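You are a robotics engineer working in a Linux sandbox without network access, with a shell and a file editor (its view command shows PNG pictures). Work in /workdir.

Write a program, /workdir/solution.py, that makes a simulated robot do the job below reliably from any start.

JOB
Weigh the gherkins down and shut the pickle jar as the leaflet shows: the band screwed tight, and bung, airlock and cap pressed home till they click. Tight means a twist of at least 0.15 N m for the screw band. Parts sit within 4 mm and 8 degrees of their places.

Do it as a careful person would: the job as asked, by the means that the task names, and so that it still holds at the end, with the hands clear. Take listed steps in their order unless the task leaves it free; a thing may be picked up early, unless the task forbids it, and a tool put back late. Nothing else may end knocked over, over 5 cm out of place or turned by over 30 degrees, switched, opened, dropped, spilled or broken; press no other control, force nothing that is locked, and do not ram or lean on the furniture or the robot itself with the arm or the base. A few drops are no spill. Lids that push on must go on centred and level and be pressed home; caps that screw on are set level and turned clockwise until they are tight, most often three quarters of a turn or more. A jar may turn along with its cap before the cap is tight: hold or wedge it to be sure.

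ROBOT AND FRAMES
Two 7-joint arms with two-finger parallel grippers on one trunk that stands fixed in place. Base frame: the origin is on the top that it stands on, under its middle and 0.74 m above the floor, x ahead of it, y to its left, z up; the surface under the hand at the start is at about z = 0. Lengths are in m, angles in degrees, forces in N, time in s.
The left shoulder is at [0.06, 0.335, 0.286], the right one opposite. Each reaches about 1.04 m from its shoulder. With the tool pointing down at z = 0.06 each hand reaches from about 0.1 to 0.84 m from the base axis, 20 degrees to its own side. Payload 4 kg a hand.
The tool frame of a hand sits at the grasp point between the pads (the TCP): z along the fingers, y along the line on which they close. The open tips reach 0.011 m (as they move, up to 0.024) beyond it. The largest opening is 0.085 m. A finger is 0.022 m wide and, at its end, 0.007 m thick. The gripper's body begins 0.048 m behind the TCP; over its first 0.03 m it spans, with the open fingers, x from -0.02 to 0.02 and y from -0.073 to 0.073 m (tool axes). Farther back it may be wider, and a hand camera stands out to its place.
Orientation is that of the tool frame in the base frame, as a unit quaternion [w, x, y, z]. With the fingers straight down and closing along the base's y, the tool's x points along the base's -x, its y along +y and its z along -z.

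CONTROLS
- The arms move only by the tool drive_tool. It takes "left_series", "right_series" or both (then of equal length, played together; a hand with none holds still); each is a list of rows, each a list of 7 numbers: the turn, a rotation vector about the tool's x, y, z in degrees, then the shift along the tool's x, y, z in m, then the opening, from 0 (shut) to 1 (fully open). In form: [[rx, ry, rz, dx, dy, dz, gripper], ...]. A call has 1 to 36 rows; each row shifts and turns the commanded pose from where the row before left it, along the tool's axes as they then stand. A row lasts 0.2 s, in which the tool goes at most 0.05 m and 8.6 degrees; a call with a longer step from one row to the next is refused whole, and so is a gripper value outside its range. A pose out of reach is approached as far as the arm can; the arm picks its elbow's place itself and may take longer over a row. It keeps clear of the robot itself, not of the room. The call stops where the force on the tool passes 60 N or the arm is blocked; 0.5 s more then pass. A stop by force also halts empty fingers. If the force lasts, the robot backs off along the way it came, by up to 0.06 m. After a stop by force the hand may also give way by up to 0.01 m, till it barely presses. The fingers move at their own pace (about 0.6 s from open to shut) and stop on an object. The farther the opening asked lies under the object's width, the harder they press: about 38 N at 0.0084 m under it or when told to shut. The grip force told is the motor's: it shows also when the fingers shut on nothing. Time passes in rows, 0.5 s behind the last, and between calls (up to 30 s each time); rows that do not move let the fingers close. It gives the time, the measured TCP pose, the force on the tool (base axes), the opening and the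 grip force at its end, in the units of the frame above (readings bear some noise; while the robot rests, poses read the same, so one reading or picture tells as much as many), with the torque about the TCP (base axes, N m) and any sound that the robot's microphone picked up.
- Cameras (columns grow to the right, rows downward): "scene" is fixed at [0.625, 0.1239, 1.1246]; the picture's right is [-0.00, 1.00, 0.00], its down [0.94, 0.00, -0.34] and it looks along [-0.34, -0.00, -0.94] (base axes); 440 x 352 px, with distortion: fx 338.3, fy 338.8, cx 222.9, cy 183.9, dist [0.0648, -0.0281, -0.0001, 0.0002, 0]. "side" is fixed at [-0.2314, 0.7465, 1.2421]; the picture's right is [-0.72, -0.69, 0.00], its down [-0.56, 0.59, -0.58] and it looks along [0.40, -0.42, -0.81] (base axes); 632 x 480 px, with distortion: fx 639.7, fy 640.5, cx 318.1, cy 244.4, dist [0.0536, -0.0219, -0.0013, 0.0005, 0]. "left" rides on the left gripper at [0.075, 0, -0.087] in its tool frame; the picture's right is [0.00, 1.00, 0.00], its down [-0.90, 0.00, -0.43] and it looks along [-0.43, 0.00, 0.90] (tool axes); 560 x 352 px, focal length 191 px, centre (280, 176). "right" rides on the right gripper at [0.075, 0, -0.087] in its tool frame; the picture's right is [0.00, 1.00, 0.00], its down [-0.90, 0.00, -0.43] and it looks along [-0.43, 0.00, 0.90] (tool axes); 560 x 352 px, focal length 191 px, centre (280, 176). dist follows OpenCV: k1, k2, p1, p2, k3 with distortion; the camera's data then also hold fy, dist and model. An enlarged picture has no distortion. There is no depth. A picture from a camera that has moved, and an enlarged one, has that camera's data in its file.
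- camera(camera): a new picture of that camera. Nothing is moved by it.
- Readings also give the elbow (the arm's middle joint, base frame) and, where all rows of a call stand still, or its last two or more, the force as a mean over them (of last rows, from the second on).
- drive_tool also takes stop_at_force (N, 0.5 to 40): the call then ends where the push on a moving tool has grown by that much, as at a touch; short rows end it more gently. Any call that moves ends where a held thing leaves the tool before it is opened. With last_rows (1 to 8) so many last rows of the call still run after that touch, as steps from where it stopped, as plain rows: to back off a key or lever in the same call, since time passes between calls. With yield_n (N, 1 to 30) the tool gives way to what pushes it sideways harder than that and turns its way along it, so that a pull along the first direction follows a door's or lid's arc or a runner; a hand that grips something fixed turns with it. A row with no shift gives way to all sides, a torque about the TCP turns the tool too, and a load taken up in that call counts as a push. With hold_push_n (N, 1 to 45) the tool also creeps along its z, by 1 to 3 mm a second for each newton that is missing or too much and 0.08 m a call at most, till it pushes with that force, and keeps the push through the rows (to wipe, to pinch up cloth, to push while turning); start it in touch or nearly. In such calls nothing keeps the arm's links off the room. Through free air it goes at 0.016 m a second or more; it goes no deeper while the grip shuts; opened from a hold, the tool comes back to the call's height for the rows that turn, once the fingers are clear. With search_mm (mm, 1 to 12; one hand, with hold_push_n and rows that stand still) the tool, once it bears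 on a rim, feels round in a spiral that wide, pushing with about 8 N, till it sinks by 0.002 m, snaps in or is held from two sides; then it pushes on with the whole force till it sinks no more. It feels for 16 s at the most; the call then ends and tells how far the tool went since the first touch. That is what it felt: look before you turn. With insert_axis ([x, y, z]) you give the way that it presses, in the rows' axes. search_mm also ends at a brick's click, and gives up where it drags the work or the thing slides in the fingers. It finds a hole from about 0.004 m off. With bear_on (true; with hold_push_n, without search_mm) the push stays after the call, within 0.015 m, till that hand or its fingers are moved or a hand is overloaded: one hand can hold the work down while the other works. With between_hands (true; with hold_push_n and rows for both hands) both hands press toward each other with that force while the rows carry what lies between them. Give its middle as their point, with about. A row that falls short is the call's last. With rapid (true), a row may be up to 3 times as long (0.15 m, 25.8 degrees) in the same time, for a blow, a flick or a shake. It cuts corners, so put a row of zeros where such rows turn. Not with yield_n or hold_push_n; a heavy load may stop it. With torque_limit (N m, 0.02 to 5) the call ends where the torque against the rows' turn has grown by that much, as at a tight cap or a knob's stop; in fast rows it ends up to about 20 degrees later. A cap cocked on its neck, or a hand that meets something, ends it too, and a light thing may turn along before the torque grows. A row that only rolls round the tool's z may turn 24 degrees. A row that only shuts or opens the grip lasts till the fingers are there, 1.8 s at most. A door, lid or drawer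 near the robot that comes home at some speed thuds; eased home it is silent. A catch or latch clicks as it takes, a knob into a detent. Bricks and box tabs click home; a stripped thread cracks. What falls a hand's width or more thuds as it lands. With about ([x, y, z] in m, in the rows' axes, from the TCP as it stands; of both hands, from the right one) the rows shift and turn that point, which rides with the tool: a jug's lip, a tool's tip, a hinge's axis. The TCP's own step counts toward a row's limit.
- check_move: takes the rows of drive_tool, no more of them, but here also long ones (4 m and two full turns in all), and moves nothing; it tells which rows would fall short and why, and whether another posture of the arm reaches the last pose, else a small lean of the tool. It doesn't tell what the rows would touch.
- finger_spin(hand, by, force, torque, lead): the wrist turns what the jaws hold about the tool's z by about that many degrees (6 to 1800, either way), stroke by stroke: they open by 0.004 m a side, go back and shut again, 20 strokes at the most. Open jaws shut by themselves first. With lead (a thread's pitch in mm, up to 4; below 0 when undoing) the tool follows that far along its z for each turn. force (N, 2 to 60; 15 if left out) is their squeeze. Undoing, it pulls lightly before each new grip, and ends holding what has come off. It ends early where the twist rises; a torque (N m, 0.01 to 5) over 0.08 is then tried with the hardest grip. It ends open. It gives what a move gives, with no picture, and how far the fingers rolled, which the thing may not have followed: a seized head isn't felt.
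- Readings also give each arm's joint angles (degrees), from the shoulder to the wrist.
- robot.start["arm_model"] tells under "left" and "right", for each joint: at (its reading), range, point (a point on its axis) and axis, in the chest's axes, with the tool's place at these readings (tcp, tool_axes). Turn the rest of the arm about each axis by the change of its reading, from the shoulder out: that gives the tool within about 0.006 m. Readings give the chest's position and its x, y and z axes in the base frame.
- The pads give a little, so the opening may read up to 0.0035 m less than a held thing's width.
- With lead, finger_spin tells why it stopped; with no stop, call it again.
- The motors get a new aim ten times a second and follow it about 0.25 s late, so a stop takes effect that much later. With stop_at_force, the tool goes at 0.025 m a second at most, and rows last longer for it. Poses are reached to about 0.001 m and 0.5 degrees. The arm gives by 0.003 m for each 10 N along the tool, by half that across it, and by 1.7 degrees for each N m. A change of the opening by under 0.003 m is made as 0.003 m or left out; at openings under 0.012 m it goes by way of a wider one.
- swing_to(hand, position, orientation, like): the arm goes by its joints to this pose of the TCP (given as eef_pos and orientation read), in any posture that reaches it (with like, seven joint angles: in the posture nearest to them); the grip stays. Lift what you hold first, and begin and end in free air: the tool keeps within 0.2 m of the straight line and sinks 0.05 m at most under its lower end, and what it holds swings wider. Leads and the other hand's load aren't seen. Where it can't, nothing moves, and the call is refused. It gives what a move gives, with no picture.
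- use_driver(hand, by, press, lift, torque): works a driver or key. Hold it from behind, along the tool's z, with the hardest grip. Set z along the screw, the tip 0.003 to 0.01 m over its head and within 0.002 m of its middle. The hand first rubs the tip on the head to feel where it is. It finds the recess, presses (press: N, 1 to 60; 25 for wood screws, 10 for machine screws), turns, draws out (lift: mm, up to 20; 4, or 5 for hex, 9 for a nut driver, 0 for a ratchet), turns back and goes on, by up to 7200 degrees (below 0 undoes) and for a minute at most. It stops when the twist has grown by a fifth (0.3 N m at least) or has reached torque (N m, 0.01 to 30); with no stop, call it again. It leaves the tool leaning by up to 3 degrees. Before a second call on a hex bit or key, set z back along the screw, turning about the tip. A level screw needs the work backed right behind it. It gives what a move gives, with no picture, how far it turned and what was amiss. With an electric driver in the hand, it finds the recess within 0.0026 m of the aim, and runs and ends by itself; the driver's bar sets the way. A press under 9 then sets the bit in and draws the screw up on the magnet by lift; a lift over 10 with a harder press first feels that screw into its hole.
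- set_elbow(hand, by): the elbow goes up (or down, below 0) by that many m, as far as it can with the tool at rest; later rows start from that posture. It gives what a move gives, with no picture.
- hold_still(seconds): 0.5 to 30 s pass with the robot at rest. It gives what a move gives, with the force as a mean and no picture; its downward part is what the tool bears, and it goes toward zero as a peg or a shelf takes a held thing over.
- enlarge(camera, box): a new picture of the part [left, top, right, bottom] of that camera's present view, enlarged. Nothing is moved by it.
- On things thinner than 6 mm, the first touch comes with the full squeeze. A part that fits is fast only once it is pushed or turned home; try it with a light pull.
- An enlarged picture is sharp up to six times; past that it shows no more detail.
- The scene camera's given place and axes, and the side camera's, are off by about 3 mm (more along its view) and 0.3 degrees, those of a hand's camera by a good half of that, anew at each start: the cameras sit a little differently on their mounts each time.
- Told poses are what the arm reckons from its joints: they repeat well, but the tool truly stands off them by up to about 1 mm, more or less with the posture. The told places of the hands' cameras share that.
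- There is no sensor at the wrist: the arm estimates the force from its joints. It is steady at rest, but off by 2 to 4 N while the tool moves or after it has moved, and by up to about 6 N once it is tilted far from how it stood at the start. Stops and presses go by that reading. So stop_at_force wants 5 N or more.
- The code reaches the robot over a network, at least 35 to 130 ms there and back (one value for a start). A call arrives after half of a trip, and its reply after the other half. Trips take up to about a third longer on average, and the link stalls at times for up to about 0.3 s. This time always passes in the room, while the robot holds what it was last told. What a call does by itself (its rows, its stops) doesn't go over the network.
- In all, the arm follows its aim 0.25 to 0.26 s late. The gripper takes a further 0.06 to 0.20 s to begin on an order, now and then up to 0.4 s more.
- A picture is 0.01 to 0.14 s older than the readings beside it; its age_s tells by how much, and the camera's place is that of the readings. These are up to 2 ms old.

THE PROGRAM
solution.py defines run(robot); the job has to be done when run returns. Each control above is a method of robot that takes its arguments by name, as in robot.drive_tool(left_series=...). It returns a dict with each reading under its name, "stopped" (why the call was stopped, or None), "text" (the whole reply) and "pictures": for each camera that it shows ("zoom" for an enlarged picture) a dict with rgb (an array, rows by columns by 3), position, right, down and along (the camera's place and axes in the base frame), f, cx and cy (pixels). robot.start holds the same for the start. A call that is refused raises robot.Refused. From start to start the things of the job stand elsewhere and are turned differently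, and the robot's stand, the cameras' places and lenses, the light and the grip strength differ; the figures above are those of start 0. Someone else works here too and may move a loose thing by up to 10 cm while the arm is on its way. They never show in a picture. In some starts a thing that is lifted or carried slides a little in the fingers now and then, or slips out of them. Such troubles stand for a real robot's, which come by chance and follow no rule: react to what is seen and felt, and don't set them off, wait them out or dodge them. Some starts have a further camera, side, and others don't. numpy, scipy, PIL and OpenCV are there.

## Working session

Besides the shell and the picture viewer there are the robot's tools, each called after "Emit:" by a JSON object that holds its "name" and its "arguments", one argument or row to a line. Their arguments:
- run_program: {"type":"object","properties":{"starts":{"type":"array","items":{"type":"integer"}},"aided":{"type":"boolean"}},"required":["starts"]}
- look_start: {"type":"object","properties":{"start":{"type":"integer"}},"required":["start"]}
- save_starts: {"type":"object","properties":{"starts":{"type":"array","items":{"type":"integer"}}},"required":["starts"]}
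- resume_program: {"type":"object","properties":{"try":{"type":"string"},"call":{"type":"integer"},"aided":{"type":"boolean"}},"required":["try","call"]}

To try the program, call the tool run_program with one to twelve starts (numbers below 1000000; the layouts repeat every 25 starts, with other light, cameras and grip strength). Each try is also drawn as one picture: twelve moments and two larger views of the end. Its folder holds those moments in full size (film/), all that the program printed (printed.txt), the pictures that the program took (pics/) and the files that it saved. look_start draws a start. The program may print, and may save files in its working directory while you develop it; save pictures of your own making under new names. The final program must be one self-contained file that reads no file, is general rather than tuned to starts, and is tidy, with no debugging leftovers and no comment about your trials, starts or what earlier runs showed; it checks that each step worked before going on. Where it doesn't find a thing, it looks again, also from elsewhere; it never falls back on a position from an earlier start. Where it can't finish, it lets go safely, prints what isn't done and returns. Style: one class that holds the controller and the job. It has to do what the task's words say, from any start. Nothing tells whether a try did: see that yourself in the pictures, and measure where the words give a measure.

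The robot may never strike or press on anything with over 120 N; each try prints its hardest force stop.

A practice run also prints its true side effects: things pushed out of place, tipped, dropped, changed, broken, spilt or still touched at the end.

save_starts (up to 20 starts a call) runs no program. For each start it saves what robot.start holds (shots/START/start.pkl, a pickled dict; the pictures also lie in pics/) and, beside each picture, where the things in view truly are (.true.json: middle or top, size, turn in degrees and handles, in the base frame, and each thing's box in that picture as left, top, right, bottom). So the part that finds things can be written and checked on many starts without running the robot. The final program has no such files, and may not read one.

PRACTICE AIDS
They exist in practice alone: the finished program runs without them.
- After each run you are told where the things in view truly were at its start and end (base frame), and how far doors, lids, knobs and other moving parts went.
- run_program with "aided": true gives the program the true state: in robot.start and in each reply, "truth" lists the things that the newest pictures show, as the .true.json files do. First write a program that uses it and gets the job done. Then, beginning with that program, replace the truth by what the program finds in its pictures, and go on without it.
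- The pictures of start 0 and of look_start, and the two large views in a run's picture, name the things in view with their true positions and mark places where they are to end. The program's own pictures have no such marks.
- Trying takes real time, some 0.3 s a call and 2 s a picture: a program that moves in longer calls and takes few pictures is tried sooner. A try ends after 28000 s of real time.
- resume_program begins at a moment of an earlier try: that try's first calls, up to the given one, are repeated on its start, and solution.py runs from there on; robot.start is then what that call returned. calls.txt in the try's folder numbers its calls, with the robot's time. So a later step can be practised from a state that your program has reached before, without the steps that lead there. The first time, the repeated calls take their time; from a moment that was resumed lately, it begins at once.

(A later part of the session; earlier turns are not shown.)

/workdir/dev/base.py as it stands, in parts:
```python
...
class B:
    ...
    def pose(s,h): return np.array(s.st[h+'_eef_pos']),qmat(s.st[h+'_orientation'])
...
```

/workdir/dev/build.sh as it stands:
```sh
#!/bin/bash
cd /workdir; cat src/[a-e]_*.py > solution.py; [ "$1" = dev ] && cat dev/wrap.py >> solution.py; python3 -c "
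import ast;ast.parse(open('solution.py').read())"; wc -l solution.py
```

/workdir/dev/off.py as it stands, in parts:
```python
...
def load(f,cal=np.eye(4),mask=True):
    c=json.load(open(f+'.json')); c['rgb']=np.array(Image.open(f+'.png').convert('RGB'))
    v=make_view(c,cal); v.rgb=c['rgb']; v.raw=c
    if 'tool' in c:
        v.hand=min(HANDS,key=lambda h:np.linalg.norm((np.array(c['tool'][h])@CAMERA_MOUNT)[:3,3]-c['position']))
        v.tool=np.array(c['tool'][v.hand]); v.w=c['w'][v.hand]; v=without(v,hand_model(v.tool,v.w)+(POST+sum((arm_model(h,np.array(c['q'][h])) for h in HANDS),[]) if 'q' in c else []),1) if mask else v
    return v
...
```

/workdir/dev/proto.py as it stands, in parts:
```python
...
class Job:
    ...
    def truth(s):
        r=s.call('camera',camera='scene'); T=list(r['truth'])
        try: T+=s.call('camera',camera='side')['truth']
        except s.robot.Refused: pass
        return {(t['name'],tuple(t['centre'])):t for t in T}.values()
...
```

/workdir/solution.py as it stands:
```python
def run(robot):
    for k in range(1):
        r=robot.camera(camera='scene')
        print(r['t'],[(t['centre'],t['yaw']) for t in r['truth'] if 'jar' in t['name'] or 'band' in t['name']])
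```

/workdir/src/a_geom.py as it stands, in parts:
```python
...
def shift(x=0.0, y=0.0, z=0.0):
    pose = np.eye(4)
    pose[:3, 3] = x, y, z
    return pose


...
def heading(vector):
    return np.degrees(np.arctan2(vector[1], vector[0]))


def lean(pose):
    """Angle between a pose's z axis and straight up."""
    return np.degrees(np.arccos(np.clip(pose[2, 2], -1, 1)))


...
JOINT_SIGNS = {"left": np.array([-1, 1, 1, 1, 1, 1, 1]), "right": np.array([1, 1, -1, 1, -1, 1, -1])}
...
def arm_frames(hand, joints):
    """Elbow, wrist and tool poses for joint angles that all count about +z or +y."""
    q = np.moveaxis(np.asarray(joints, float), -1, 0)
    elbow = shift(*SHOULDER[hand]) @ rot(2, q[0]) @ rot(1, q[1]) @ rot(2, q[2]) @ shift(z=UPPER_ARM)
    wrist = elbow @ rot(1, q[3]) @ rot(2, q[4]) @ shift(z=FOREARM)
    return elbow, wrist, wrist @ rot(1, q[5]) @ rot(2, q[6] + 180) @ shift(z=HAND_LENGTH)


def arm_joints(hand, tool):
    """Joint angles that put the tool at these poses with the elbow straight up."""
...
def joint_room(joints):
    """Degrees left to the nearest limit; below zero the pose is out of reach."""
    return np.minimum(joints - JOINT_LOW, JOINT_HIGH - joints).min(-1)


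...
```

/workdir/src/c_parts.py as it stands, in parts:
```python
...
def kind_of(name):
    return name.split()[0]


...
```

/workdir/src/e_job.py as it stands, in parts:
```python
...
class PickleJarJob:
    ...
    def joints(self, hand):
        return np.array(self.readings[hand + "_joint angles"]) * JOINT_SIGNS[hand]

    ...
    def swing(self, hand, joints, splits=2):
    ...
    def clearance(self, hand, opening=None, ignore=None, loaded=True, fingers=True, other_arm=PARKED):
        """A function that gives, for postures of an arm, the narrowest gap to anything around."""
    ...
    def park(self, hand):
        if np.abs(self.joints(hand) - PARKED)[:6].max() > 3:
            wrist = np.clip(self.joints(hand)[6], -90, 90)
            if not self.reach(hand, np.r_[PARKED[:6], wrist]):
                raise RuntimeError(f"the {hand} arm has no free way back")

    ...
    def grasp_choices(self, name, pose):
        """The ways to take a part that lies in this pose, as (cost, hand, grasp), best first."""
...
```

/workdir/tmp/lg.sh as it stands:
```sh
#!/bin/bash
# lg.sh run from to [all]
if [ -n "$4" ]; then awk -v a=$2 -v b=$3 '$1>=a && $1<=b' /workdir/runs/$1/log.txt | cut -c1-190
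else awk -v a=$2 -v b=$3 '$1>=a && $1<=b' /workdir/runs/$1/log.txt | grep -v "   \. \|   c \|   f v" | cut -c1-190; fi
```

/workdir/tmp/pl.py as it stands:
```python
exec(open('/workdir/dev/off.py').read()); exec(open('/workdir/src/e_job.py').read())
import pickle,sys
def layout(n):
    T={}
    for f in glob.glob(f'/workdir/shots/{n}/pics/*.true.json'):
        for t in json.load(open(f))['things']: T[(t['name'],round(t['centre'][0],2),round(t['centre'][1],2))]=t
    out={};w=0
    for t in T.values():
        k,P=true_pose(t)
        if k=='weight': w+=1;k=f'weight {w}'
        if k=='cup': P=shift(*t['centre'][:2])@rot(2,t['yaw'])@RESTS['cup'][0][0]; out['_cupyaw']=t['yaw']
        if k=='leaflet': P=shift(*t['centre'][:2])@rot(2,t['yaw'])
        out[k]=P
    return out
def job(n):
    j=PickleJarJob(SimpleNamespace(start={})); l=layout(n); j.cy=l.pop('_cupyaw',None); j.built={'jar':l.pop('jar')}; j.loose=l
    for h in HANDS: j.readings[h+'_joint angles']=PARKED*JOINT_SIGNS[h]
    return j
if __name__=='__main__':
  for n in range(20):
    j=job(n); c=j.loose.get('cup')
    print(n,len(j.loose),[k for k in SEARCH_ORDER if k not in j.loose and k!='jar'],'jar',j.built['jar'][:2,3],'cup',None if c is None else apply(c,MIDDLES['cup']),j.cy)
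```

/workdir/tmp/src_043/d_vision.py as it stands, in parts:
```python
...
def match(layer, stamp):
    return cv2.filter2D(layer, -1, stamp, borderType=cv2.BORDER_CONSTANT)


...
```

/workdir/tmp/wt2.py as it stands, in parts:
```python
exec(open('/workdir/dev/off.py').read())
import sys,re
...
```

Emit:
{"name": "resume_program", "arguments": {
  "try": "044_start44",
  "call": 397,
  "aided": true
}}

```text
start 44: the program crashed; ended at 589 s after 1 calls; force stops 0; side effects: none; picture: runs/045_start44/film.png
truly, at the start (base frame, m): pressing grid middle [0.283, 0.308, 0.018], turned -175.0 degrees; marble weight middle [0.432, 0.147, 0.016], turned 94.0 degrees; marble weight middle [0.309, 0.425, 0.016], turned 79.0 degrees; rubber seal middle [0.22, -0.204, 0.002], turned -96.0 degrees; jar lid middle [0.417, -0.067, 0.013], turned -91.0 degrees; airlock float middle [0.478, 0.096, 0.022], turned -144.0 degrees; screw band middle [0.454, -0.296, 0.023], turned 29.0 degrees; rubber bung middle [0.272, 0.224, 0.011], turned -7.0 degrees; airlock cup middle [0.193, 0.459, 0.018], turned 112.0 degrees; airlock cap middle [0.222, 0.556, 0.012], turned 23.0 degrees; pickle jar middle [0.29, 0.1, 0.088], turned -90.0 degrees; leaflet middle [0.635, 0.04, 0.133], turned -95.0 degrees; seal holder middle [0.235, -0.07, 0.006], turned -45.0 degrees; airlock holder middle [0.38, 0.27, 0.01], turned -90.0 degrees
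truly, at the end (base frame, m): pressing grid middle [0.37, 0.051, 0.144], turned 28.0 degrees; marble weight middle [0.344, 0.055, 0.146], turned 170.0 degrees; marble weight middle [0.395, 0.042, 0.146], turned -16.0 degrees; rubber seal middle [0.371, 0.048, 0.174], turned -67.0 degrees; jar lid middle [0.372, 0.049, 0.18], turned -151.0 degrees; airlock float middle [0.478, 0.096, 0.022], turned -144.0 degrees; screw band middle [0.371, 0.049, 0.181], turned -24.0 degrees; rubber bung middle [0.372, 0.049, 0.191], turned -146.0 degrees; airlock cup middle [0.193, 0.459, 0.018], turned 112.0 degrees; airlock cap middle [0.222, 0.556, 0.012], turned 23.0 degrees
Traceback (most recent call last):
  File "solution.py", line 4, in run
    print(r['t'],[(t['centre'],t['yaw']) for t in r['truth'] if 'jar' in t['name'] or 'band' in t['name']])
          ~^^^^^
KeyError: 't'
```

```bash
cd /workdir; ls runs/045_start44/film; cat src/a_geom.py > solution.py; cat >> solution.py <<'EOF'
def run(robot):
    def jar():
        r=robot.camera(camera='scene')
        print([(t['centre'],t['yaw']) for t in r['truth'] if 'jar' in t['name'] or 'band' in t['name']])
    jar()
    q=np.array([0,-30,0,90,0,100,60.]); hand='right'
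    tool = arm_frames(hand, q)[2]
    turn = np.roll(Rotation.from_matrix(tool[:3, :3]).as_quat(), 1)
    r=robot.swing_to(hand=hand, position=tool[:3, 3].tolist(), orientation=turn.tolist(), like=(q * JOINT_SIGNS[hand]).tolist())
    print(r['text'][:900])
    jar()
EOF
```

```text
00_0s.png
01_29s.png
02_66s.png
03_98s.png
04_122s.png
05_152s.png
06_203s.png
07_254s.png
08_317s.png
09_411s.png
10_517s.png
11_589s.png
```

Emit:
{"name": "resume_program", "arguments": {
  "try": "044_start44",
  "call": 396,
  "aided": true
}}

```text
start 44: the program ran to its end; ended at 588 s after 3 calls; force stops 0; side effects: none; picture: runs/046_start44/film.png
truly, at the start (base frame, m): pressing grid middle [0.283, 0.308, 0.018], turned -175.0 degrees; marble weight middle [0.432, 0.147, 0.016], turned 94.0 degrees; marble weight middle [0.309, 0.425, 0.016], turned 79.0 degrees; rubber seal middle [0.22, -0.204, 0.002], turned -96.0 degrees; jar lid middle [0.417, -0.067, 0.013], turned -91.0 degrees; airlock float middle [0.478, 0.096, 0.022], turned -144.0 degrees; screw band middle [0.454, -0.296, 0.023], turned 29.0 degrees; rubber bung middle [0.272, 0.224, 0.011], turned -7.0 degrees; airlock cup middle [0.193, 0.459, 0.018], turned 112.0 degrees; airlock cap middle [0.222, 0.556, 0.012], turned 23.0 degrees; pickle jar middle [0.29, 0.1, 0.088], turned -90.0 degrees; leaflet middle [0.635, 0.04, 0.133], turned -95.0 degrees; seal holder middle [0.235, -0.07, 0.006], turned -45.0 degrees; airlock holder middle [0.38, 0.27, 0.01], turned -90.0 degrees
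truly, at the end (base frame, m): pressing grid middle [0.289, 0.104, 0.144], turned 126.0 degrees; marble weight middle [0.288, 0.079, 0.146], turned -91.0 degrees; marble weight middle [0.289, 0.132, 0.146], turned 89.0 degrees; rubber seal middle [0.289, 0.104, 0.174], turned 21.0 degrees; jar lid middle [0.289, 0.105, 0.18], turned -62.0 degrees; airlock float middle [0.478, 0.096, 0.022], turned -144.0 degrees; screw band middle [0.289, 0.104, 0.181], turned 66.0 degrees; rubber bung middle [0.289, 0.105, 0.191], turned -57.0 degrees; airlock cup middle [0.193, 0.459, 0.018], turned 112.0 degrees; airlock cap middle [0.222, 0.556, 0.012], turned 23.0 degrees
[([0.289, 0.105, 0.18], -62.0), ([0.289, 0.104, 0.181], 66.0), ([0.289, 0.104, 0.088], -92.0)]
t: 588.4
left_eef_pos: [0.2276, 0.3348, 0.5165]
left_orientation: [0.022, 0.977, 0.124, 0.171]
left_wrist_force: [0.0, -1.2, 0.0]
left_wrist_torque: [0.19, -0.01, 0.03]
left_opening: 0.0853
left_gripper_force: 0.1
left_joint angles: [0.0, -30.0, 1.2, 89.9, 0.1, 100.1, -13.2]
left_elbow: [-0.15, 0.335, 0.6499]
right_eef_pos: [0.227, -0.3349, 0.5167]
right_orientation: [-0.086, 0.853, -0.493, 0.15]
right_wrist_force: [2.6, 1.3, -0.9]
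right_wrist_torque: [-0.01, 0.31, -0.1]
right_opening: 0.0853
right_gripper_force: 0.2
right_joint angles: [-0.9, -30.0, 0.9, 90.0, -0.1, 100.1, -58.2]
right_elbow: [-0.151, -0.332, 0.65]
chest position: [0.0, 0.0001, 0.2858]
chest axes: [[1.0, 0.0, 0.0], [0.0, 1.0, 0.0], [0.0, 0.0, 1.0]]
[([0.289, 0.105, 0.18], -62.0), ([0.289, 0.104, 0.181], 66.0)]
```

```bash
cd /workdir; cat > tmp/x.py <<'EOF'
def run(robot):
    j=restore(robot); j.opening={'left':0.085,'right':0.085}
    print(j.joints('right'))
    j.park('right')
    print(j.readings['t'])
    truth(j,'jar','band')
EOF
dev/exp.sh runs/044_start44/state390.pkl tmp/x.py; grep -c . runs/044_start*/log.txt | head -1; grep -h "measure .*False" runs/04[234]_start*/log.txt | cut -c1-200
```

```text
runs/044_start25/log.txt:801
 140    = measure right weight 2 -> False (469.1,-39.4,0.0 y-164 t0.0)T(341,-72,146 f130 y93 t0) T(448,-42,12 f-12 y-160 t132)
 381    = measure right bung -> False (268.3,-249.1,13.9 y-140 t90.0)T(258,-259,11 f-11 y147 t63)
 444    = measure right bung -> False (248.0,-274.0,21.6 y180 t180.0)T(258,-259,11 f-11 y147 t63)
 426    = measure right bung -> False (512.0,-314.0,0.0 y0 t0.0)T(516,-318,11 f-11 y30 t63)
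 489    = measure right bung -> False (530.0,-322.0,21.6 y180 t180.0)T(516,-318,11 f-11 y30 t63)
 127    = measure left weight 2 -> False (309.9,419.4,-0.0 y-105 t0.1)T(287,463,16 f0 y-109 t0) T(339,-22,146 f130 y91 t0)
 110    = measure left weight 1 -> False (424.0,358.9,0.1 y99 t0.1)T(448,194,16 f0 y5 t0) T(328,373,16 f0 y101 t0)
```

Emit:
{"name": "resume_program", "arguments": {
  "try": "044_start44",
  "call": 396,
  "aided": true
}}

```text
start 44: the program ran to its end; ended at 588 s after 2 calls; force stops 0; side effects: none; picture: runs/047_start44/film.png
truly, at the start (base frame, m): pressing grid middle [0.283, 0.308, 0.018], turned -175.0 degrees; marble weight middle [0.432, 0.147, 0.016], turned 94.0 degrees; marble weight middle [0.309, 0.425, 0.016], turned 79.0 degrees; rubber seal middle [0.22, -0.204, 0.002], turned -96.0 degrees; jar lid middle [0.417, -0.067, 0.013], turned -91.0 degrees; airlock float middle [0.478, 0.096, 0.022], turned -144.0 degrees; screw band middle [0.454, -0.296, 0.023], turned 29.0 degrees; rubber bung middle [0.272, 0.224, 0.011], turned -7.0 degrees; airlock cup middle [0.193, 0.459, 0.018], turned 112.0 degrees; airlock cap middle [0.222, 0.556, 0.012], turned 23.0 degrees; pickle jar middle [0.29, 0.1, 0.088], turned -90.0 degrees; leaflet middle [0.635, 0.04, 0.133], turned -95.0 degrees; seal holder middle [0.235, -0.07, 0.006], turned -45.0 degrees; airlock holder middle [0.38, 0.27, 0.01], turned -90.0 degrees
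truly, at the end (base frame, m): pressing grid middle [0.289, 0.104, 0.144], turned 126.0 degrees; marble weight middle [0.289, 0.132, 0.146], turned 89.0 degrees; jar lid middle [0.289, 0.105, 0.18], turned -62.0 degrees; airlock float middle [0.478, 0.096, 0.022], turned -144.0 degrees; screw band middle [0.289, 0.104, 0.181], turned 66.0 degrees; rubber bung middle [0.289, 0.105, 0.191], turned -57.0 degrees; airlock cup middle [0.193, 0.459, 0.018], turned 112.0 degrees; airlock cap middle [0.222, 0.556, 0.012], turned 23.0 degrees
[79.6 54.  -1.3 63.7  6.  38.3 59.5]
588.4
  T band [0.289, 0.104, 0.181] 66.0 0 [0.158, 0.204]
```

```bash
cd /workdir; cat > tmp/x.py <<'EOF'
def run(robot):
    j=restore(robot); j.opening={'left':0.085,'right':0.085}
    a=arm_joints('right',j.tool('right')); b=np.r_[PARKED[:6],59.5]
    P=arm_frames('right',np.linspace(a,b,30))[2][:,:3,3]; d=(P[-1]-P[0])/np.linalg.norm(P[-1]-P[0])
    print('deviation',np.linalg.norm(np.cross(P-P[0],d),axis=1).max())
    t=j.readings['t']
    for k in range(10):
        j.swing('right',a if k%2 else b)
        print(k,round(j.readings['t']-t,1),j.joints('right'),end=''); t=j.readings['t']
        truth(j,'band')
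EOF
dev/exp.sh runs/044_start44/state390.pkl tmp/x.py
cat > tmp/sw.py <<'EOF'
exec(open('/workdir/dev/off.py').read())
import re,sys
rows=[]
for r in sorted(glob.glob('/workdir/runs/04[34]_start*')):
    T={int(l.split()[0]):float(l.split()[1]) for l in open(r+'/calls.txt') if l[0].isdigit()}
    last={}
    L=[l for l in open(r+'/log.txt')]
    for l in L:
        m=re.match(r' *(\d+) +\. (swing|drive) (\w) \(([-\d.]+),([-\d.]+),([-\d.]+).*?(\[[-\d ]+\])?$',l.strip('\n'))
        if not m: continue
        n=int(m[1]); h={'l':'left','r':'right'}[m[3]]; p=np.array([float(m[i]) for i in (4,5,6)])
        if m[2]=='swing':
            q=np.array(l[l.rindex('[')+1:l.rindex(']')].split(),float)
            if h in last and np.linalg.norm(last[h][1]-lastp[h])<3:
                a=last[h][0]; P=arm_frames(h,np.linspace(a,q,30))[2][:,:3,3]; d=(P[-1]-P[0])/(np.linalg.norm(P[-1]-P[0])+1e-9)
                rows.append((np.linalg.norm(np.cross(P-P[0],d),axis=1).max(),min(P[0,2],P[-1,2])-P[:,2].min(),T[n]-T[n-1],np.abs(q-a).max(),np.abs(q-a)[:4].max(),r[-7:],n))
            last[h]=(q,p)
        lastp=globals().setdefault('lastp',{}); lastp[h]=p
rows.sort(key=lambda r:-r[0]); print(len(rows))
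for r in rows[:25]: print('dev %.3f sink %.3f dt %.1f dq %.0f dq4 %.0f %s %d'%r)
rows.sort(key=lambda r:-r[1])
for r in rows[:8]: print('dev %.3f sink %.3f dt %.1f dq %.0f dq4 %.0f %s %d'%r)
EOF
python tmp/sw.py
```

```text
1844
dev 0.260 sink 0.000 dt 4.7 dq 84 dq4 84 start44 397
dev 0.258 sink 0.000 dt 5.0 dq 84 dq4 84 start44 393
dev 0.221 sink 0.000 dt 4.7 dq 89 dq4 89 start43 130
dev 0.221 sink 0.000 dt 5.1 dq 99 dq4 99 start25 119
dev 0.197 sink 0.000 dt 4.8 dq 90 dq4 90 start40 149
dev 0.192 sink 0.000 dt 4.2 dq 78 dq4 78 start38 61
dev 0.190 sink 0.000 dt 6.5 dq 114 dq4 81 start43 165
dev 0.189 sink 0.000 dt 4.1 dq 76 dq4 76 start26 80
dev 0.187 sink 0.000 dt 4.2 dq 78 dq4 78 start40 115
dev 0.187 sink 0.000 dt 4.0 dq 73 dq4 73 start33 164
dev 0.186 sink 0.000 dt 1.1 dq 144 dq4 78 start54 441
dev 0.183 sink 0.000 dt 8.5 dq 155 dq4 78 start29 518
dev 0.176 sink 0.000 dt 4.1 dq 76 dq4 76 start44 62
dev 0.174 sink 0.000 dt 5.0 dq 95 dq4 95 start38 117
dev 0.172 sink 0.000 dt 4.5 dq 85 dq4 85 start34 524
dev 0.166 sink 0.000 dt 4.1 dq 76 dq4 76 start39 189
dev 0.164 sink 0.000 dt 5.1 dq 96 dq4 96 start28 165
dev 0.163 sink 0.000 dt 4.7 dq 76 dq4 63 start43 122
dev 0.159 sink 0.000 dt 8.6 dq 156 dq4 89 start41 389
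dev 0.158 sink 0.000 dt 4.0 dq 73 dq4 73 start29 592
dev 0.156 sink 0.000 dt 1.0 dq 73 dq4 73 start54 514
dev 0.151 sink 0.000 dt 5.1 dq 98 dq4 98 start34 448
dev 0.151 sink 0.000 dt 4.8 dq 90 dq4 90 start60 64
dev 0.150 sink 0.000 dt 5.4 dq 104 dq4 104 start29 236
dev 0.140 sink 0.000 dt 4.3 dq 81 dq4 81 start38 511
dev 0.059 sink 0.043 dt 3.6 dq 52 dq4 45 start43 456
dev 0.053 sink 0.039 dt 6.8 dq 74 dq4 48 start32 453
dev 0.088 sink 0.033 dt 9.1 dq 110 dq4 47 start26 408
dev 0.087 sink 0.033 dt 5.3 dq 66 dq4 37 start39 484
dev 0.069 sink 0.031 dt 4.6 dq 85 dq4 85 start25 522
dev 0.042 sink 0.031 dt 4.3 dq 68 dq4 26 start28 470
dev 0.075 sink 0.030 dt 5.1 dq 74 dq4 52 start27 423
dev 0.025 sink 0.029 dt 3.9 dq 62 dq4 26 start29 547
```

Emit:
{"name": "resume_program", "arguments": {
  "try": "044_start44",
  "call": 396,
  "aided": true
}}

```text
start 44: the program ran to its end; ended at 632 s after 20 calls; force stops 0; side effects: none; picture: runs/048_start44/film.png
truly, at the start (base frame, m): pressing grid middle [0.283, 0.308, 0.018], turned -175.0 degrees; marble weight middle [0.432, 0.147, 0.016], turned 94.0 degrees; marble weight middle [0.309, 0.425, 0.016], turned 79.0 degrees; rubber seal middle [0.22, -0.204, 0.002], turned -96.0 degrees; jar lid middle [0.417, -0.067, 0.013], turned -91.0 degrees; airlock float middle [0.478, 0.096, 0.022], turned -144.0 degrees; screw band middle [0.454, -0.296, 0.023], turned 29.0 degrees; rubber bung middle [0.272, 0.224, 0.011], turned -7.0 degrees; airlock cup middle [0.193, 0.459, 0.018], turned 112.0 degrees; airlock cap middle [0.222, 0.556, 0.012], turned 23.0 degrees; pickle jar middle [0.29, 0.1, 0.088], turned -90.0 degrees; leaflet middle [0.635, 0.04, 0.133], turned -95.0 degrees;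 seal holder middle [0.235, -0.07, 0.006], turned -45.0 degrees; airlock holder middle [0.38, 0.27, 0.01], turned -90.0 degrees
truly, at the end (base frame, m): pressing grid middle [0.345, 0.048, 0.144], turned 45.0 degrees; marble weight middle [0.373, 0.051, 0.146], turned 7.0 degrees; jar lid middle [0.348, 0.047, 0.18], turned -142.0 degrees; airlock float middle [0.478, 0.096, 0.022], turned -144.0 degrees; screw band middle [0.347, 0.047, 0.181], turned -15.0 degrees; rubber bung middle [0.348, 0.047, 0.191], turned -137.0 degrees; airlock cup middle [0.193, 0.459, 0.018], turned 112.0 degrees; airlock cap middle [0.222, 0.556, 0.012], turned 23.0 degrees; airlock holder middle [0.38, 0.27, 0.01], turned -90.0 degrees; pickle jar middle [0.347, 0.047, 0.088], turned -172.0 degrees
deviation 0.25721381528831144
0 4.5 [ -1.2 -30.1  -0.9  90.    0.2 100.1  57.6]  T band [0.289, 0.104, 0.181] 66.0 0 [0.158, 0.204]
1 4.8 [78.6 54.1  1.1 63.7  2.7 38.  61.7]  T band [0.289, 0.104, 0.181] 66.0 0 [0.158, 0.204]
2 4.7 [ -0.9 -29.9  -1.1  89.9   0.2 100.1  57.4]  T band [0.289, 0.104, 0.181] 66.0 0 [0.158, 0.204]
3 4.7 [78.9 54.   0.4 63.8  3.5 38.1 61.5]  T band [0.289, 0.104, 0.181] 66.0 0 [0.158, 0.204]
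4 4.5 [ -0.4 -30.1  -1.4  90.1   0.1 100.   57.6]  T band [0.289, 0.104, 0.181] 66.0 0 [0.158, 0.204]
5 5.1 [78.9 54.2  0.2 63.2  4.1 38.8 61. ]  T band [0.289, 0.104, 0.181] 66.0 0 [0.158, 0.204]
6 5.0 [ -1.  -30.   -1.1  90.    0.2 100.   57.5]  T band [0.289, 0.104, 0.181] 66.0 0 [0.158, 0.204]
7 4.8 [79.  53.9  0.2 64.1  3.8 37.7 61.1]  T band [0.289, 0.104, 0.181] 66.0 0 [0.158, 0.204]
8 5.3 [ -1.  -30.   -1.1  89.9   0.3 100.2  57.6]  T band [0.347, 0.047, 0.181] -15.0 0 [0.158, 0.204]
9 4.5 [79.  54.2  0.3 63.1  3.8 38.8 61. ]  T band [0.347, 0.047, 0.181] -15.0 0 [0.158, 0.204]
```

```bash
cd /workdir; tmp/lg.sh 044_start54 220 242 a | grep -v "= plan"; grep -c REFUSED runs/04[234]_start*/log.txt | grep -v ":0"; grep -h -B3 -A3 REFUSED runs/04[23]_start*/log.txt | cut -c1-170 | head -40
```

```text
 220         . drive l (891.3,21.6,34.1 y-51 t129.9) F [-0.3 -0.8 -1.4] w28.4/0  Mz0.27
 220     = feel left -> 0.0007312 
 221        . drive l (891.3,21.5,34.6 y-51 t129.9) F [ 0.1  0.  -0.3] w14.0/36  Mz0.18
 221    = close_on left -> True 
 222       . drive l (891.4,21.3,64.4 y-51 t130.0) F [-0.7 -0.4 -3.8] w14.0/37  Mz0.31
 224        f v224 [1.0, 0.4, 0.4, 0.4, 0.6, 0.7] su 0.75 [-1.4 -0.2 -0.3  0.5 -0.8 -0.9]
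 224        f v224 [5.0, 0.4, 5.0, 0.6, 8.0, 1.0] su 0.86 [-0.4  0.  -2.5  0.5 -0.  -1.8]
 224    = measure_hold -> None band(941.7,52.7,30.4 y116 t0.8)T(941,51,53 f29 y-62 t0)
 224   = pick band -> False 
 224   { put_aside
 225       . swing l (529.5,-152.9,82.8 y-138 t130.0) F [-1.   0.3 -2.7] w13.6/36  [-26  78  -2  28 -44  93 116]
 227        f v227 [1.0, 0.4, 0.4, 0.4, 0.6, 0.7] su 0.82 [ 0.7 -0.2  0.1  0.3  0.5  0.1]
 227        f v227 [5.0, 0.4, 5.0, 0.6, 8.0, 1.0] su 0.88 [ 0.5 -0.2  0.6  0.6  0.9  0.2]
 227    = measure_hold -> None band(565.1,-201.3,50.8 y30 t0.6)T(563,-202,72 f47 y-148 t2)
 228        . drive l (530.3,-153.5,39.4 y-138 t130.6) F [-0.8  1.5 -0.6] w12.8/37 STOP Mz0.23
 229        . drive l (531.1,-152.8,39.6 y-137 t130.7) F [ 0.1  0.5 -1.3] w12.8/37 STOP Mz0.05
 229    = feel left -> 0.009033 (566.5,-200.6,6.6 y30 t0.3)
 230       . drive l (528.7,-152.0,82.0 y-138 t130.3) F [-1.3 -0.3 -1.2] w12.8/37  Mz0.09
 231       . swing l (529.2,-144.9,221.1 y-138 t130.2) F [-1.3  0.8 -1.6] w12.8/37  [-25  70  -6  21 -43 103 105]
 232    REFUSED swing_to it found no way there; nothing moved
 233       . swing l (550.8,-126.6,143.6 y-55 t176.7) F [ 1.7 -1.8 -1.4] w12.8/37  [-43  63  -3  32   4  88  11]
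 234       . swing l (606.9,-188.2,282.5 y12 t130.6) F [-0.3  1.2 -3.9] w12.8/37  [-62  55   3  42  47  73 -84]
 235       . swing l (507.4,-189.0,82.4 y12 t130.4) F [-0.1  0.1 -0.4] w12.8/37  [ -70   62    2   67   58   60 -117]
 237        f v237 [1.0, 0.4, 0.4, 0.4, 0.6, 0.7] su 0.29 [-0.6  0.1  0.1 -0.2  0.1 -0.4]
 237        f v237 [5.0, 0.4, 5.0, 0.6, 8.0, 1.0] su 0.83 [-6.2  0.3 13.7 -0.3  2.6 -2.8]
 237    = measure_hold -> None band(506.0,-128.7,33.2 y-178 t3.6)T(504,-129,56 f27 y2 t4)
 238        . drive l (502.7,-190.6,47.0 y8 t133.1) F [-0.1 -0.1  0. ] w12.8/37  Mz0.14
 238    = feel left -> 0.002135 (501.0,-129.5,0.1 y-180 t0.2)
 239       . drive l (502.5,-190.7,46.8 y8 t132.9) F [0.1 0.5 1.1] w12.8/18  Mz0.11
 240       . drive l (502.4,-190.7,45.4 y8 t132.9) F [1.8 1.3 0.2] w28.0/0  Mz0.04
 241       . drive l (502.8,-189.8,96.5 y8 t132.9) F [ 2.   0.3 -0.2] w28.0/0  Mz0.09
 241   = put_aside -> None 
 241   { pick band
 242       . drive r (227.3,-334.8,516.6 y-10 t160.0) F [ 0.5  0.9 -0.2] w85.2/0  Mz-0.16
runs/042_start11/log.txt:1
runs/042_start8/log.txt:1
runs/042_start9/log.txt:1
runs/044_start54/log.txt:1
 557   = pick cup -> True 
 557   { lower cup
 558       . swing l (300.6,230.9,262.8 y98 t176.1) F [ 0.8 -0.2  0.6] w33.7/34  [ -28   -2    2  117    4   67 -126]
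 559    REFUSED swing_to it found no way there; nothing moved
 560       . swing l (348.4,180.0,255.6 y-30 t136.2) F [1.5 0.1 1.9] w33.2/33  [-60  21  -1 109  36  80 -46]
 561       . swing l (305.7,-61.9,282.4 y-164 t99.8) F [ 5.7  2.8 -0.4] w33.2/33  [-95  44  -1 101  68  94  33]
 563        f v563 [3.0, 3.0, 0.5, 0.0, 0.0, 3.0] su 0.70 [ 0.1 -0.2  0.5  0.   0.   1.2]
--
 362    = measure_hold -> None bung(223.6,-15.5,29.5 y-0 t0.1)T(223,-18,41 f30 y132 t0)
 363       . swing r (197.8,-65.3,117.7 y150 t169.8) F [-0.9  1.  -0.7] w23.6/3  [ 70  18   3 128 -18  37 -62]
 364       . swing r (273.4,-109.0,267.6 y150 t170.1) F [ 0.2  0.4 -2. ] w23.6/3  [ 55   2   1 113 -11  65 -89]
 365    REFUSED swing_to it found no way there; nothing moved
 366    SLIP swing_to the bung slipped out of the hand ['(227.4,334.5,516.6 y6 t160.0)', '(247.5,-190.7,166.4 y136 t147.5)']
 366   { recover bung
 366    { search bung .
--
 468   { lower cup
 469       . swing l (652.7,152.7,113.3 y105 t169.2) F [-1.7 -2.9 -0.6] w33.6/45  [ -16   61    1   42   -2   88 -121]
 470       . swing l (577.6,196.2,262.8 y105 t169.2) F [-0.5 -1.6 -0.3] w33.6/45  [ -14   42    1   55   -2   95 -118]
 471    REFUSED swing_to it found no way there; nothing moved
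 472       . swing l (484.4,196.6,250.9 y-8 t133.6) F [ 0.5 -5.1 -2.4] w33.6/45  [-42  39   1  80  36  93 -40]
 473       . swing l (465.5,80.7,329.3 y-147 t99.6) F [-3.8 -4.2 -1.3] w33.6/45  [-69  37  -1 104  73  92  38]
 474       . swing l (415.6,81.3,279.3 y-147 t99.6) F [-2.8 -6.4 -0.6] w33.6/45  [-75  41  -1 108  67  92  28]
```

```bash
cd /workdir; tmp/lg.sh 044_start25 40 215 | grep -v "= plan\|= feel" | head -90; tmp/lg.sh 044_start60 148 205 | grep -v "= plan\|= feel"
```

```text
  62  = survey -> None jar(340.0,98.0,0.0 y0 t0.0) leaflet(681.9,-2.9,0.0 y-94 t0.0) band(358.0,-324.0,0.0 y84 t0.0) seal(162.0,-144.0,0.0 y0 t0.0) cap(184.0,84.0,0.0 y0 t0.0) rack(430.0,268
  62  { fit_part grid
  62   { pick grid
  62    { search grid .
 116    = search grid -> None (204.0,290.0,0.0 y0 t0.0)
 117    NO ROUTE 0.03 right [-1.5 -6.  -0.8 94.   0.5 77.  -2.2] [ 77.   54.9   0.   54.2  -0.   70.9 -13. ] [177.4   8.6]
 121    = measure right grid -> True (204.2,290.4,-0.3 y-0 t0.1)T(203,290,18 f0 y108 t0)
 126    = close_on right -> True 
 129    = measure_hold -> None grid(205.8,289.9,30.0 y-0 t0.6)T(204,289,48 f30 y108 t0)
 129   = pick grid -> True 
 129   { lower grid
 134    = sight -> True (341.5,99.9,0.0 y0 t0.0)T(340,100,88 f0 y-90 t0)
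 137    = measure_hold -> None grid(340.9,100.5,200.4 y-45 t0.4)T(340,100,218 f200 y64 t1)
 144   = lower grid -> True 
 151    = sight -> True (341.1,100.3,0.0 y0 t0.0)T(340,100,88 f0 y-90 t0)
 151   = inspect right grid -> (342.2,101.4,126.0 y-45 t0.2) T(341,101,144 f126 y64 t0)
 151   = sits grid -> True 
 151  = fit_part grid -> None 
 151  { fit_part weight 1
 151   { pick weight 1
 156    = measure left weight 1 -> True (260.0,500.6,-0.2 y6 t0.1)T(522,323,16 f0 y-157 t0) T(287,504,16 f0 y6 t0)
 161    = close_on left -> True 
 164    = measure_hold -> None weight 1(259.5,500.3,30.5 y6 t0.8)T(522,323,16 f0 y-157 t0) T(287,503,46 f30 y6 t0)
 164   = pick weight 1 -> True 
 164   { lower weight 1
 168    = sight -> True (339.6,99.2,0.0 y0 t0.0)T(340,100,88 f0 y-90 t0)
 171    = measure_hold -> None weight 1(340.5,97.3,199.3 y-91 t0.9)T(522,323,16 f0 y-157 t0) T(341,72,211 f194 y-91 t1)
 181    = measure_hold -> None weight 1(340.6,99.9,199.8 y-91 t0.3)T(522,323,16 f0 y-157 t0) T(340,74,212 f195 y-91 t2)
 184    = sight -> True (339.7,99.2,0.0 y0 t0.0)T(340,100,88 f0 y-90 t0)
 187    = measure_hold -> None weight 1(340.5,99.0,199.8 y-91 t0.2)T(522,323,16 f0 y-157 t0) T(340,74,212 f195 y-91 t2)
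 196    = measure_hold -> None weight 1(340.5,100.3,199.6 y-91 t0.5)T(522,323,16 f0 y-157 t0) T(340,75,212 f196 y-91 t2)
 199    = sight -> True (339.6,99.1,0.0 y0 t0.0)T(340,100,88 f0 y-90 t0)
 202    = measure_hold -> None weight 1(341.8,99.5,199.6 y-91 t0.5)T(522,323,16 f0 y-157 t0) T(342,74,213 f196 y-91 t2)
 206   = lower weight 1 -> True 
 213    = sight -> True (339.7,99.2,0.0 y0 t0.0)T(340,100,88 f0 y-90 t0)
 213   = inspect left weight 1 -> (342.2,99.4,130.3 y-91 t0.3) T(522,323,16 f0 y-157 t0) T(342,73,146 f130 y-91 t0)
 213   = sits weight 1 -> True 
 213  = fit_part weight 1 -> None 
 213  { fit_part weight 2
 213   { pick weight 2
 148    = sight -> True (290.8,-50.9,0.0 y0 t0.0)T(290,-50,88 f0 y-90 t0)
 148   = inspect left weight 1 -> (291.0,-49.2,130.8 y89 t0.6) T(448,194,16 f0 y5 t0) T(290,-22,146 f130 y89 t0)
 148   = sits weight 1 -> True 
 148  = fit_part weight 1 -> None 
 148  { fit_part weight 2
 148   { pick weight 2
 148    { search weight 2 .
 201    = search weight 2 -> None (422.3,196.3,0.0 y9 t0.0)
```

```bash
cd /workdir; cat > tmp/ck.py <<'EOF'
exec(open('/workdir/tmp/pl.py').read().split("if __name__")[0])
def P(p): return f"({p[0,3]*1e3:.0f},{p[1,3]*1e3:.0f} y{heading(p[:,0]):.0f})"
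for run,st,name in (('044_start25',62,'grid'),('044_start60',148,'weight 2'),('043_start36',62,'grid')):
    j=job(0); vars(j).update(pickle.load(open(f'/workdir/runs/{run}/state{st}.pkl','rb')))
    print(run,*[k+P(v) for k,v in {**j.loose,**j.built}.items()])
    g=GRASPS[kind_of(name)]; pose=j.loose[name]
    print(len(j.grasp_choices(name,pose)))
    tools=pose@g.tool; tools=np.stack([tools, tools @ shift(z=-0.025), tools @ shift(z=-STAND_OFF), shift(z=0.03) @ tools], 1)
    for h in HANDS:
        q=arm_joints(h,tools); room=joint_room(q).min(1); ok=room>0
        if not ok.any(): print(h,'unreachable',room.max()); continue
        gaps=j.clearance(h,opening=g.width[0]+GRASP_ROOM,ignore=name)(q[ok].reshape(-1,7)).reshape(ok.sum(),-1)
        b=np.argsort(-gaps.min(1))[:3]
        for i in b: print(h,ok.sum(),gaps[i]*1e3,q[ok][i][0],180-lean(tools[ok][i][0]))
EOF
python tmp/ck.py; grep "= survey" runs/044_start25/log.txt; grep "   c " runs/044_start25/log.txt | head -42 | cut -c1-100
```

```text
044_start25 leaflet(682,-3 y-94) band(358,-324 y84) seal(162,-144 y0) cap(184,84 y0) rack(430,268 y89) cross(286,-70 y46) lid(480,-124 y0) bung(486,158 y0) float(194,180 y0) weight 1(260,502 y0) weight 2(548,334 y-155) cup(421,474 y160) jar(340,98 y0)
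  62  = survey -> None jar(340.0,98.0,0.0 y0 t0.0) leaflet(681.9,-2.9,0.0 y-94 t0.0) band(358.0,-324.0,0.0 y84 t0.0) seal(162.0,-144.0,0.0 y0 t0.0) cap(184.0,84.0,0.0 y0 t0.0) rack(430.0,268.0,0.0 y89 t0.0) cross(286.0,-70.0,0.0 y46 t0.0) lid(480.0,-124.0,0.0 y0 t0.0) bung(486.0,158.0,0.0 y0 t0.0) float(194.0,180.0,0.0 y0 t0.0) weight 1(260.0,502.0,0.0 y0 t0.0) weight 2(547.8,334.1,0.0 y-155 t0.0) cup(420.8,473.5,15.1 y160 t84.2)
  26      c jar [(0.14, [320.0, 92.0]), (0.13, [680.0, -556.0])]
  26      c band [(0.52, [358.0, -324.0]), (0.05, [340.0, 80.0])]
  26      c seal [(0.78, [162.0, -144.0]), (0.06, [274.0, -144.0])]
  26      c cap [(0.74, [184.0, 86.0]), (0.11, [198.0, 68.0])]
  26      c rack [(0.81, [432.0, 270.0]), (0.2, [430.0, 216.0])]
  26      c cross [(0.74, [286.0, -70.0]), (0.11, [340.0, -14.0])]
  26      c lid [(0.64, [480.0, -124.0]), (0.15, [222.0, 282.0])]
  26      c grid [(0.27, [204.0, 290.0]), (0.08, [10.0, -552.0])]
  26      c bung [(0.58, [486.0, 156.0]), (0.18, [278.0, 460.0])]
  26      c float [(0.55, [194.0, 180.0]), (0.08, [350.0, 16.0])]
  26      c weight 1 [(0.56, [258.0, 502.0]), (0.34, [550.0, 334.0])]
  26      c weight 2 [(0.34, [550.0, 334.0]), (0.22, [370.0, -327.0])]
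  26      c cup [(0.19, [381.0, 511.0]), (0.17, [216.0, 323.0])]
  44      c jar [(0.49, [340.0, 98.0]), (0.14, [418.0, 264.0])]
  44      c band [(0.65, [358.0, -324.0]), (0.02, [322.0, -214.0])]
  44      c seal [(0.79, [162.0, -146.0]), (0.06, [274.0, -144.0])]
  44      c cap [(0.71, [184.0, 84.0]), (0.08, [194.0, 64.0])]
  44      c rack [(0.82, [430.0, 270.0]), (0.17, [432.0, 216.0])]
  44      c cross [(0.74, [286.0, -72.0]), (0.09, [342.0, -20.0])]
  44      c lid [(0.62, [480.0, -124.0]), (0.18, [220.0, 282.0])]
  44      c grid [(0.32, [204.0, 290.0]), (0.12, [370.0, -326.0])]
  44      c bung [(0.58, [486.0, 156.0]), (0.14, [280.0, 462.0])]
  44      c float [(0.45, [194.0, 180.0]), (0.09, [202.0, 152.0])]
  44      c weight 1 [(0.56, [260.0, 502.0]), (0.32, [550.0, 334.0])]
  44      c weight 2 [(0.32, [550.0, 334.0]), (0.17, [386.0, 461.0])]
  44      c cup [(0.44, [421.0, 472.0]), (0.36, [517.0, 329.0])]
  62      c jar [(0.52, [340.0, 98.0]), (0.09, [370.0, -586.0])]
  62      c band [(0.63, [358.0, -324.0]), (0.02, [488.0, -120.0])]
  62      c seal [(0.79, [162.0, -144.0]), (0.06, [274.0, -140.0])]
  62      c cap [(0.74, [184.0, 84.0]), (0.08, [200.0, 68.0])]
  62      c rack [(0.81, [430.0, 268.0]), (0.16, [432.0, 214.0])]
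  62      c cross [(0.74, [286.0, -70.0]), (0.08, [344.0, -18.0])]
  62      c lid [(0.62, [480.0, -124.0]), (0.17, [220.0, 282.0])]
  62      c grid [(0.32, [204.0, 290.0]), (0.16, [360.0, -328.0])]
  62      c bung [(0.59, [486.0, 158.0]), (0.14, [286.0, 496.0])]
  62      c float [(0.46, [194.0, 180.0]), (0.04, [202.0, 168.0])]
  62      c weight 1 [(0.49, [260.0, 502.0]), (0.35, [548.0, 334.0])]
  62      c weight 2 [(0.35, [548.0, 334.0]), (0.18, [407.0, 499.0])]
  62      c cup [(0.46, [421.0, 474.0]), (0.17, [235.0, 254.0])]
  62        c grid [(0.0, [-60.0, -640.0]), (0.0, [-60.0, -640.0])]
  80        c grid [(0.27, [202.0, 290.0]), (0.09, [432.0, -552.0])]
  98        c grid [(0.31, [204.0, 290.0]), (0.12, [370.0, -328.0])]Traceback (most recent call last):
  File "/workdir/tmp/ck.py", line 6, in <module>
    g=GRASPS[kind_of(name)]; pose=j.loose[name]
                                  ~~~~~~~^^^^^^
KeyError: 'grid'
```

```bash
cd /workdir; cat > tmp/sc.py <<'EOF'
import re,glob,collections,sys
S=collections.defaultdict(list)
for f in sorted(glob.glob('/workdir/runs/04[34]_start*/log.txt')):
    t=open(f).read(); t=t[:t.index('= survey')]
    rows=re.findall(r' *(\d+) +c ([a-z]+(?: \d)?) \[\(([\d.]+), \[(.*?)\]\), \(([\d.]+)',t)
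    last={k:eval(p) for n,k,a,p,b in rows}
    rounds=sorted({int(r[0]) for r in rows})
    for n,k,a,p,b in rows:
        p=eval(p); ok=any(abs(p[0]-q[0])+abs(p[1]-q[1])<14 for kk,q in last.items() if kk.split()[0]==k.split()[0])
        S[k].append((float(a),ok,float(b),rounds.index(int(n)),f[18:-8]))
for k,v in S.items():
    good=sorted(a for a,ok,b,r,f in v if ok); bad=sorted([a for a,ok,b,r,f in v if not ok]+[b for a,ok,b,r,f in v if k!='weight 1'])
    print(k,'lowest true',good[:8],'highest false',bad[-6:])
print(collections.Counter((k,r) for k,v in S.items() for a,ok,b,r,f in v if a<{'cross':.18,'float':.15,'cup':.2}.get(k,.33)))
EOF
python tmp/sc.py
```

```text
jar lowest true [0.14, 0.14, 0.15, 0.18, 0.4, 0.42, 0.42, 0.43] highest false [0.18, 0.18, 0.18, 0.19, 0.19, 0.24]
band lowest true [0.42, 0.43, 0.45, 0.45, 0.48, 0.52, 0.53, 0.55] highest false [0.04, 0.04, 0.04, 0.05, 0.08, 0.13]
seal lowest true [0.46, 0.54, 0.56, 0.56, 0.57, 0.58, 0.6, 0.6] highest false [0.06, 0.07, 0.07, 0.07, 0.07, 0.08]
cap lowest true [0.29, 0.4, 0.55, 0.58, 0.59, 0.59, 0.6, 0.6] highest false [0.17, 0.19, 0.19, 0.19, 0.2, 0.25]
rack lowest true [0.5, 0.51, 0.54, 0.54, 0.56, 0.57, 0.58, 0.6] highest false [0.2, 0.2, 0.2, 0.2, 0.21, 0.22]
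cross lowest true [0.35, 0.35, 0.36, 0.36, 0.36, 0.36, 0.37, 0.37] highest false [0.12, 0.12, 0.13, 0.13, 0.15, 0.16]
lid lowest true [0.55, 0.56, 0.58, 0.62, 0.62, 0.64, 0.65, 0.66] highest false [0.2, 0.2, 0.21, 0.21, 0.21, 0.22]
grid lowest true [0.22, 0.23, 0.27, 0.28, 0.32, 0.32, 0.5, 0.51] highest false [0.15, 0.16, 0.16, 0.16, 0.16, 0.18]
bung lowest true [0.23, 0.37, 0.48, 0.5, 0.51, 0.52, 0.53, 0.53] highest false [0.22, 0.23, 0.23, 0.24, 0.24, 0.26]
float lowest true [0.3, 0.31, 0.33, 0.35, 0.35, 0.36, 0.36, 0.36] highest false [0.18, 0.21, 0.22, 0.22, 0.23, 0.3]
weight 1 lowest true [0.37, 0.37, 0.38, 0.4, 0.43, 0.43, 0.43, 0.44] highest false [0.58]
weight 2 lowest true [0.2, 0.28, 0.3, 0.31, 0.31, 0.32, 0.32, 0.32] highest false [0.24, 0.24, 0.25, 0.25, 0.29, 0.43]
cup lowest true [0.24, 0.25, 0.27, 0.27, 0.29, 0.29, 0.31, 0.31] highest false [0.31, 0.33, 0.33, 0.35, 0.36, 0.36]
Counter({('jar', 0): 12, ('weight 2', 0): 7, ('band', 0): 3, ('grid', 0): 2, ('grid', 1): 2, ('grid', 2): 2, ('bung', 0): 2, ('weight 2', 1): 2, ('cap', 0): 1, ('weight 2', 2): 1, ('cup', 0): 1})
```

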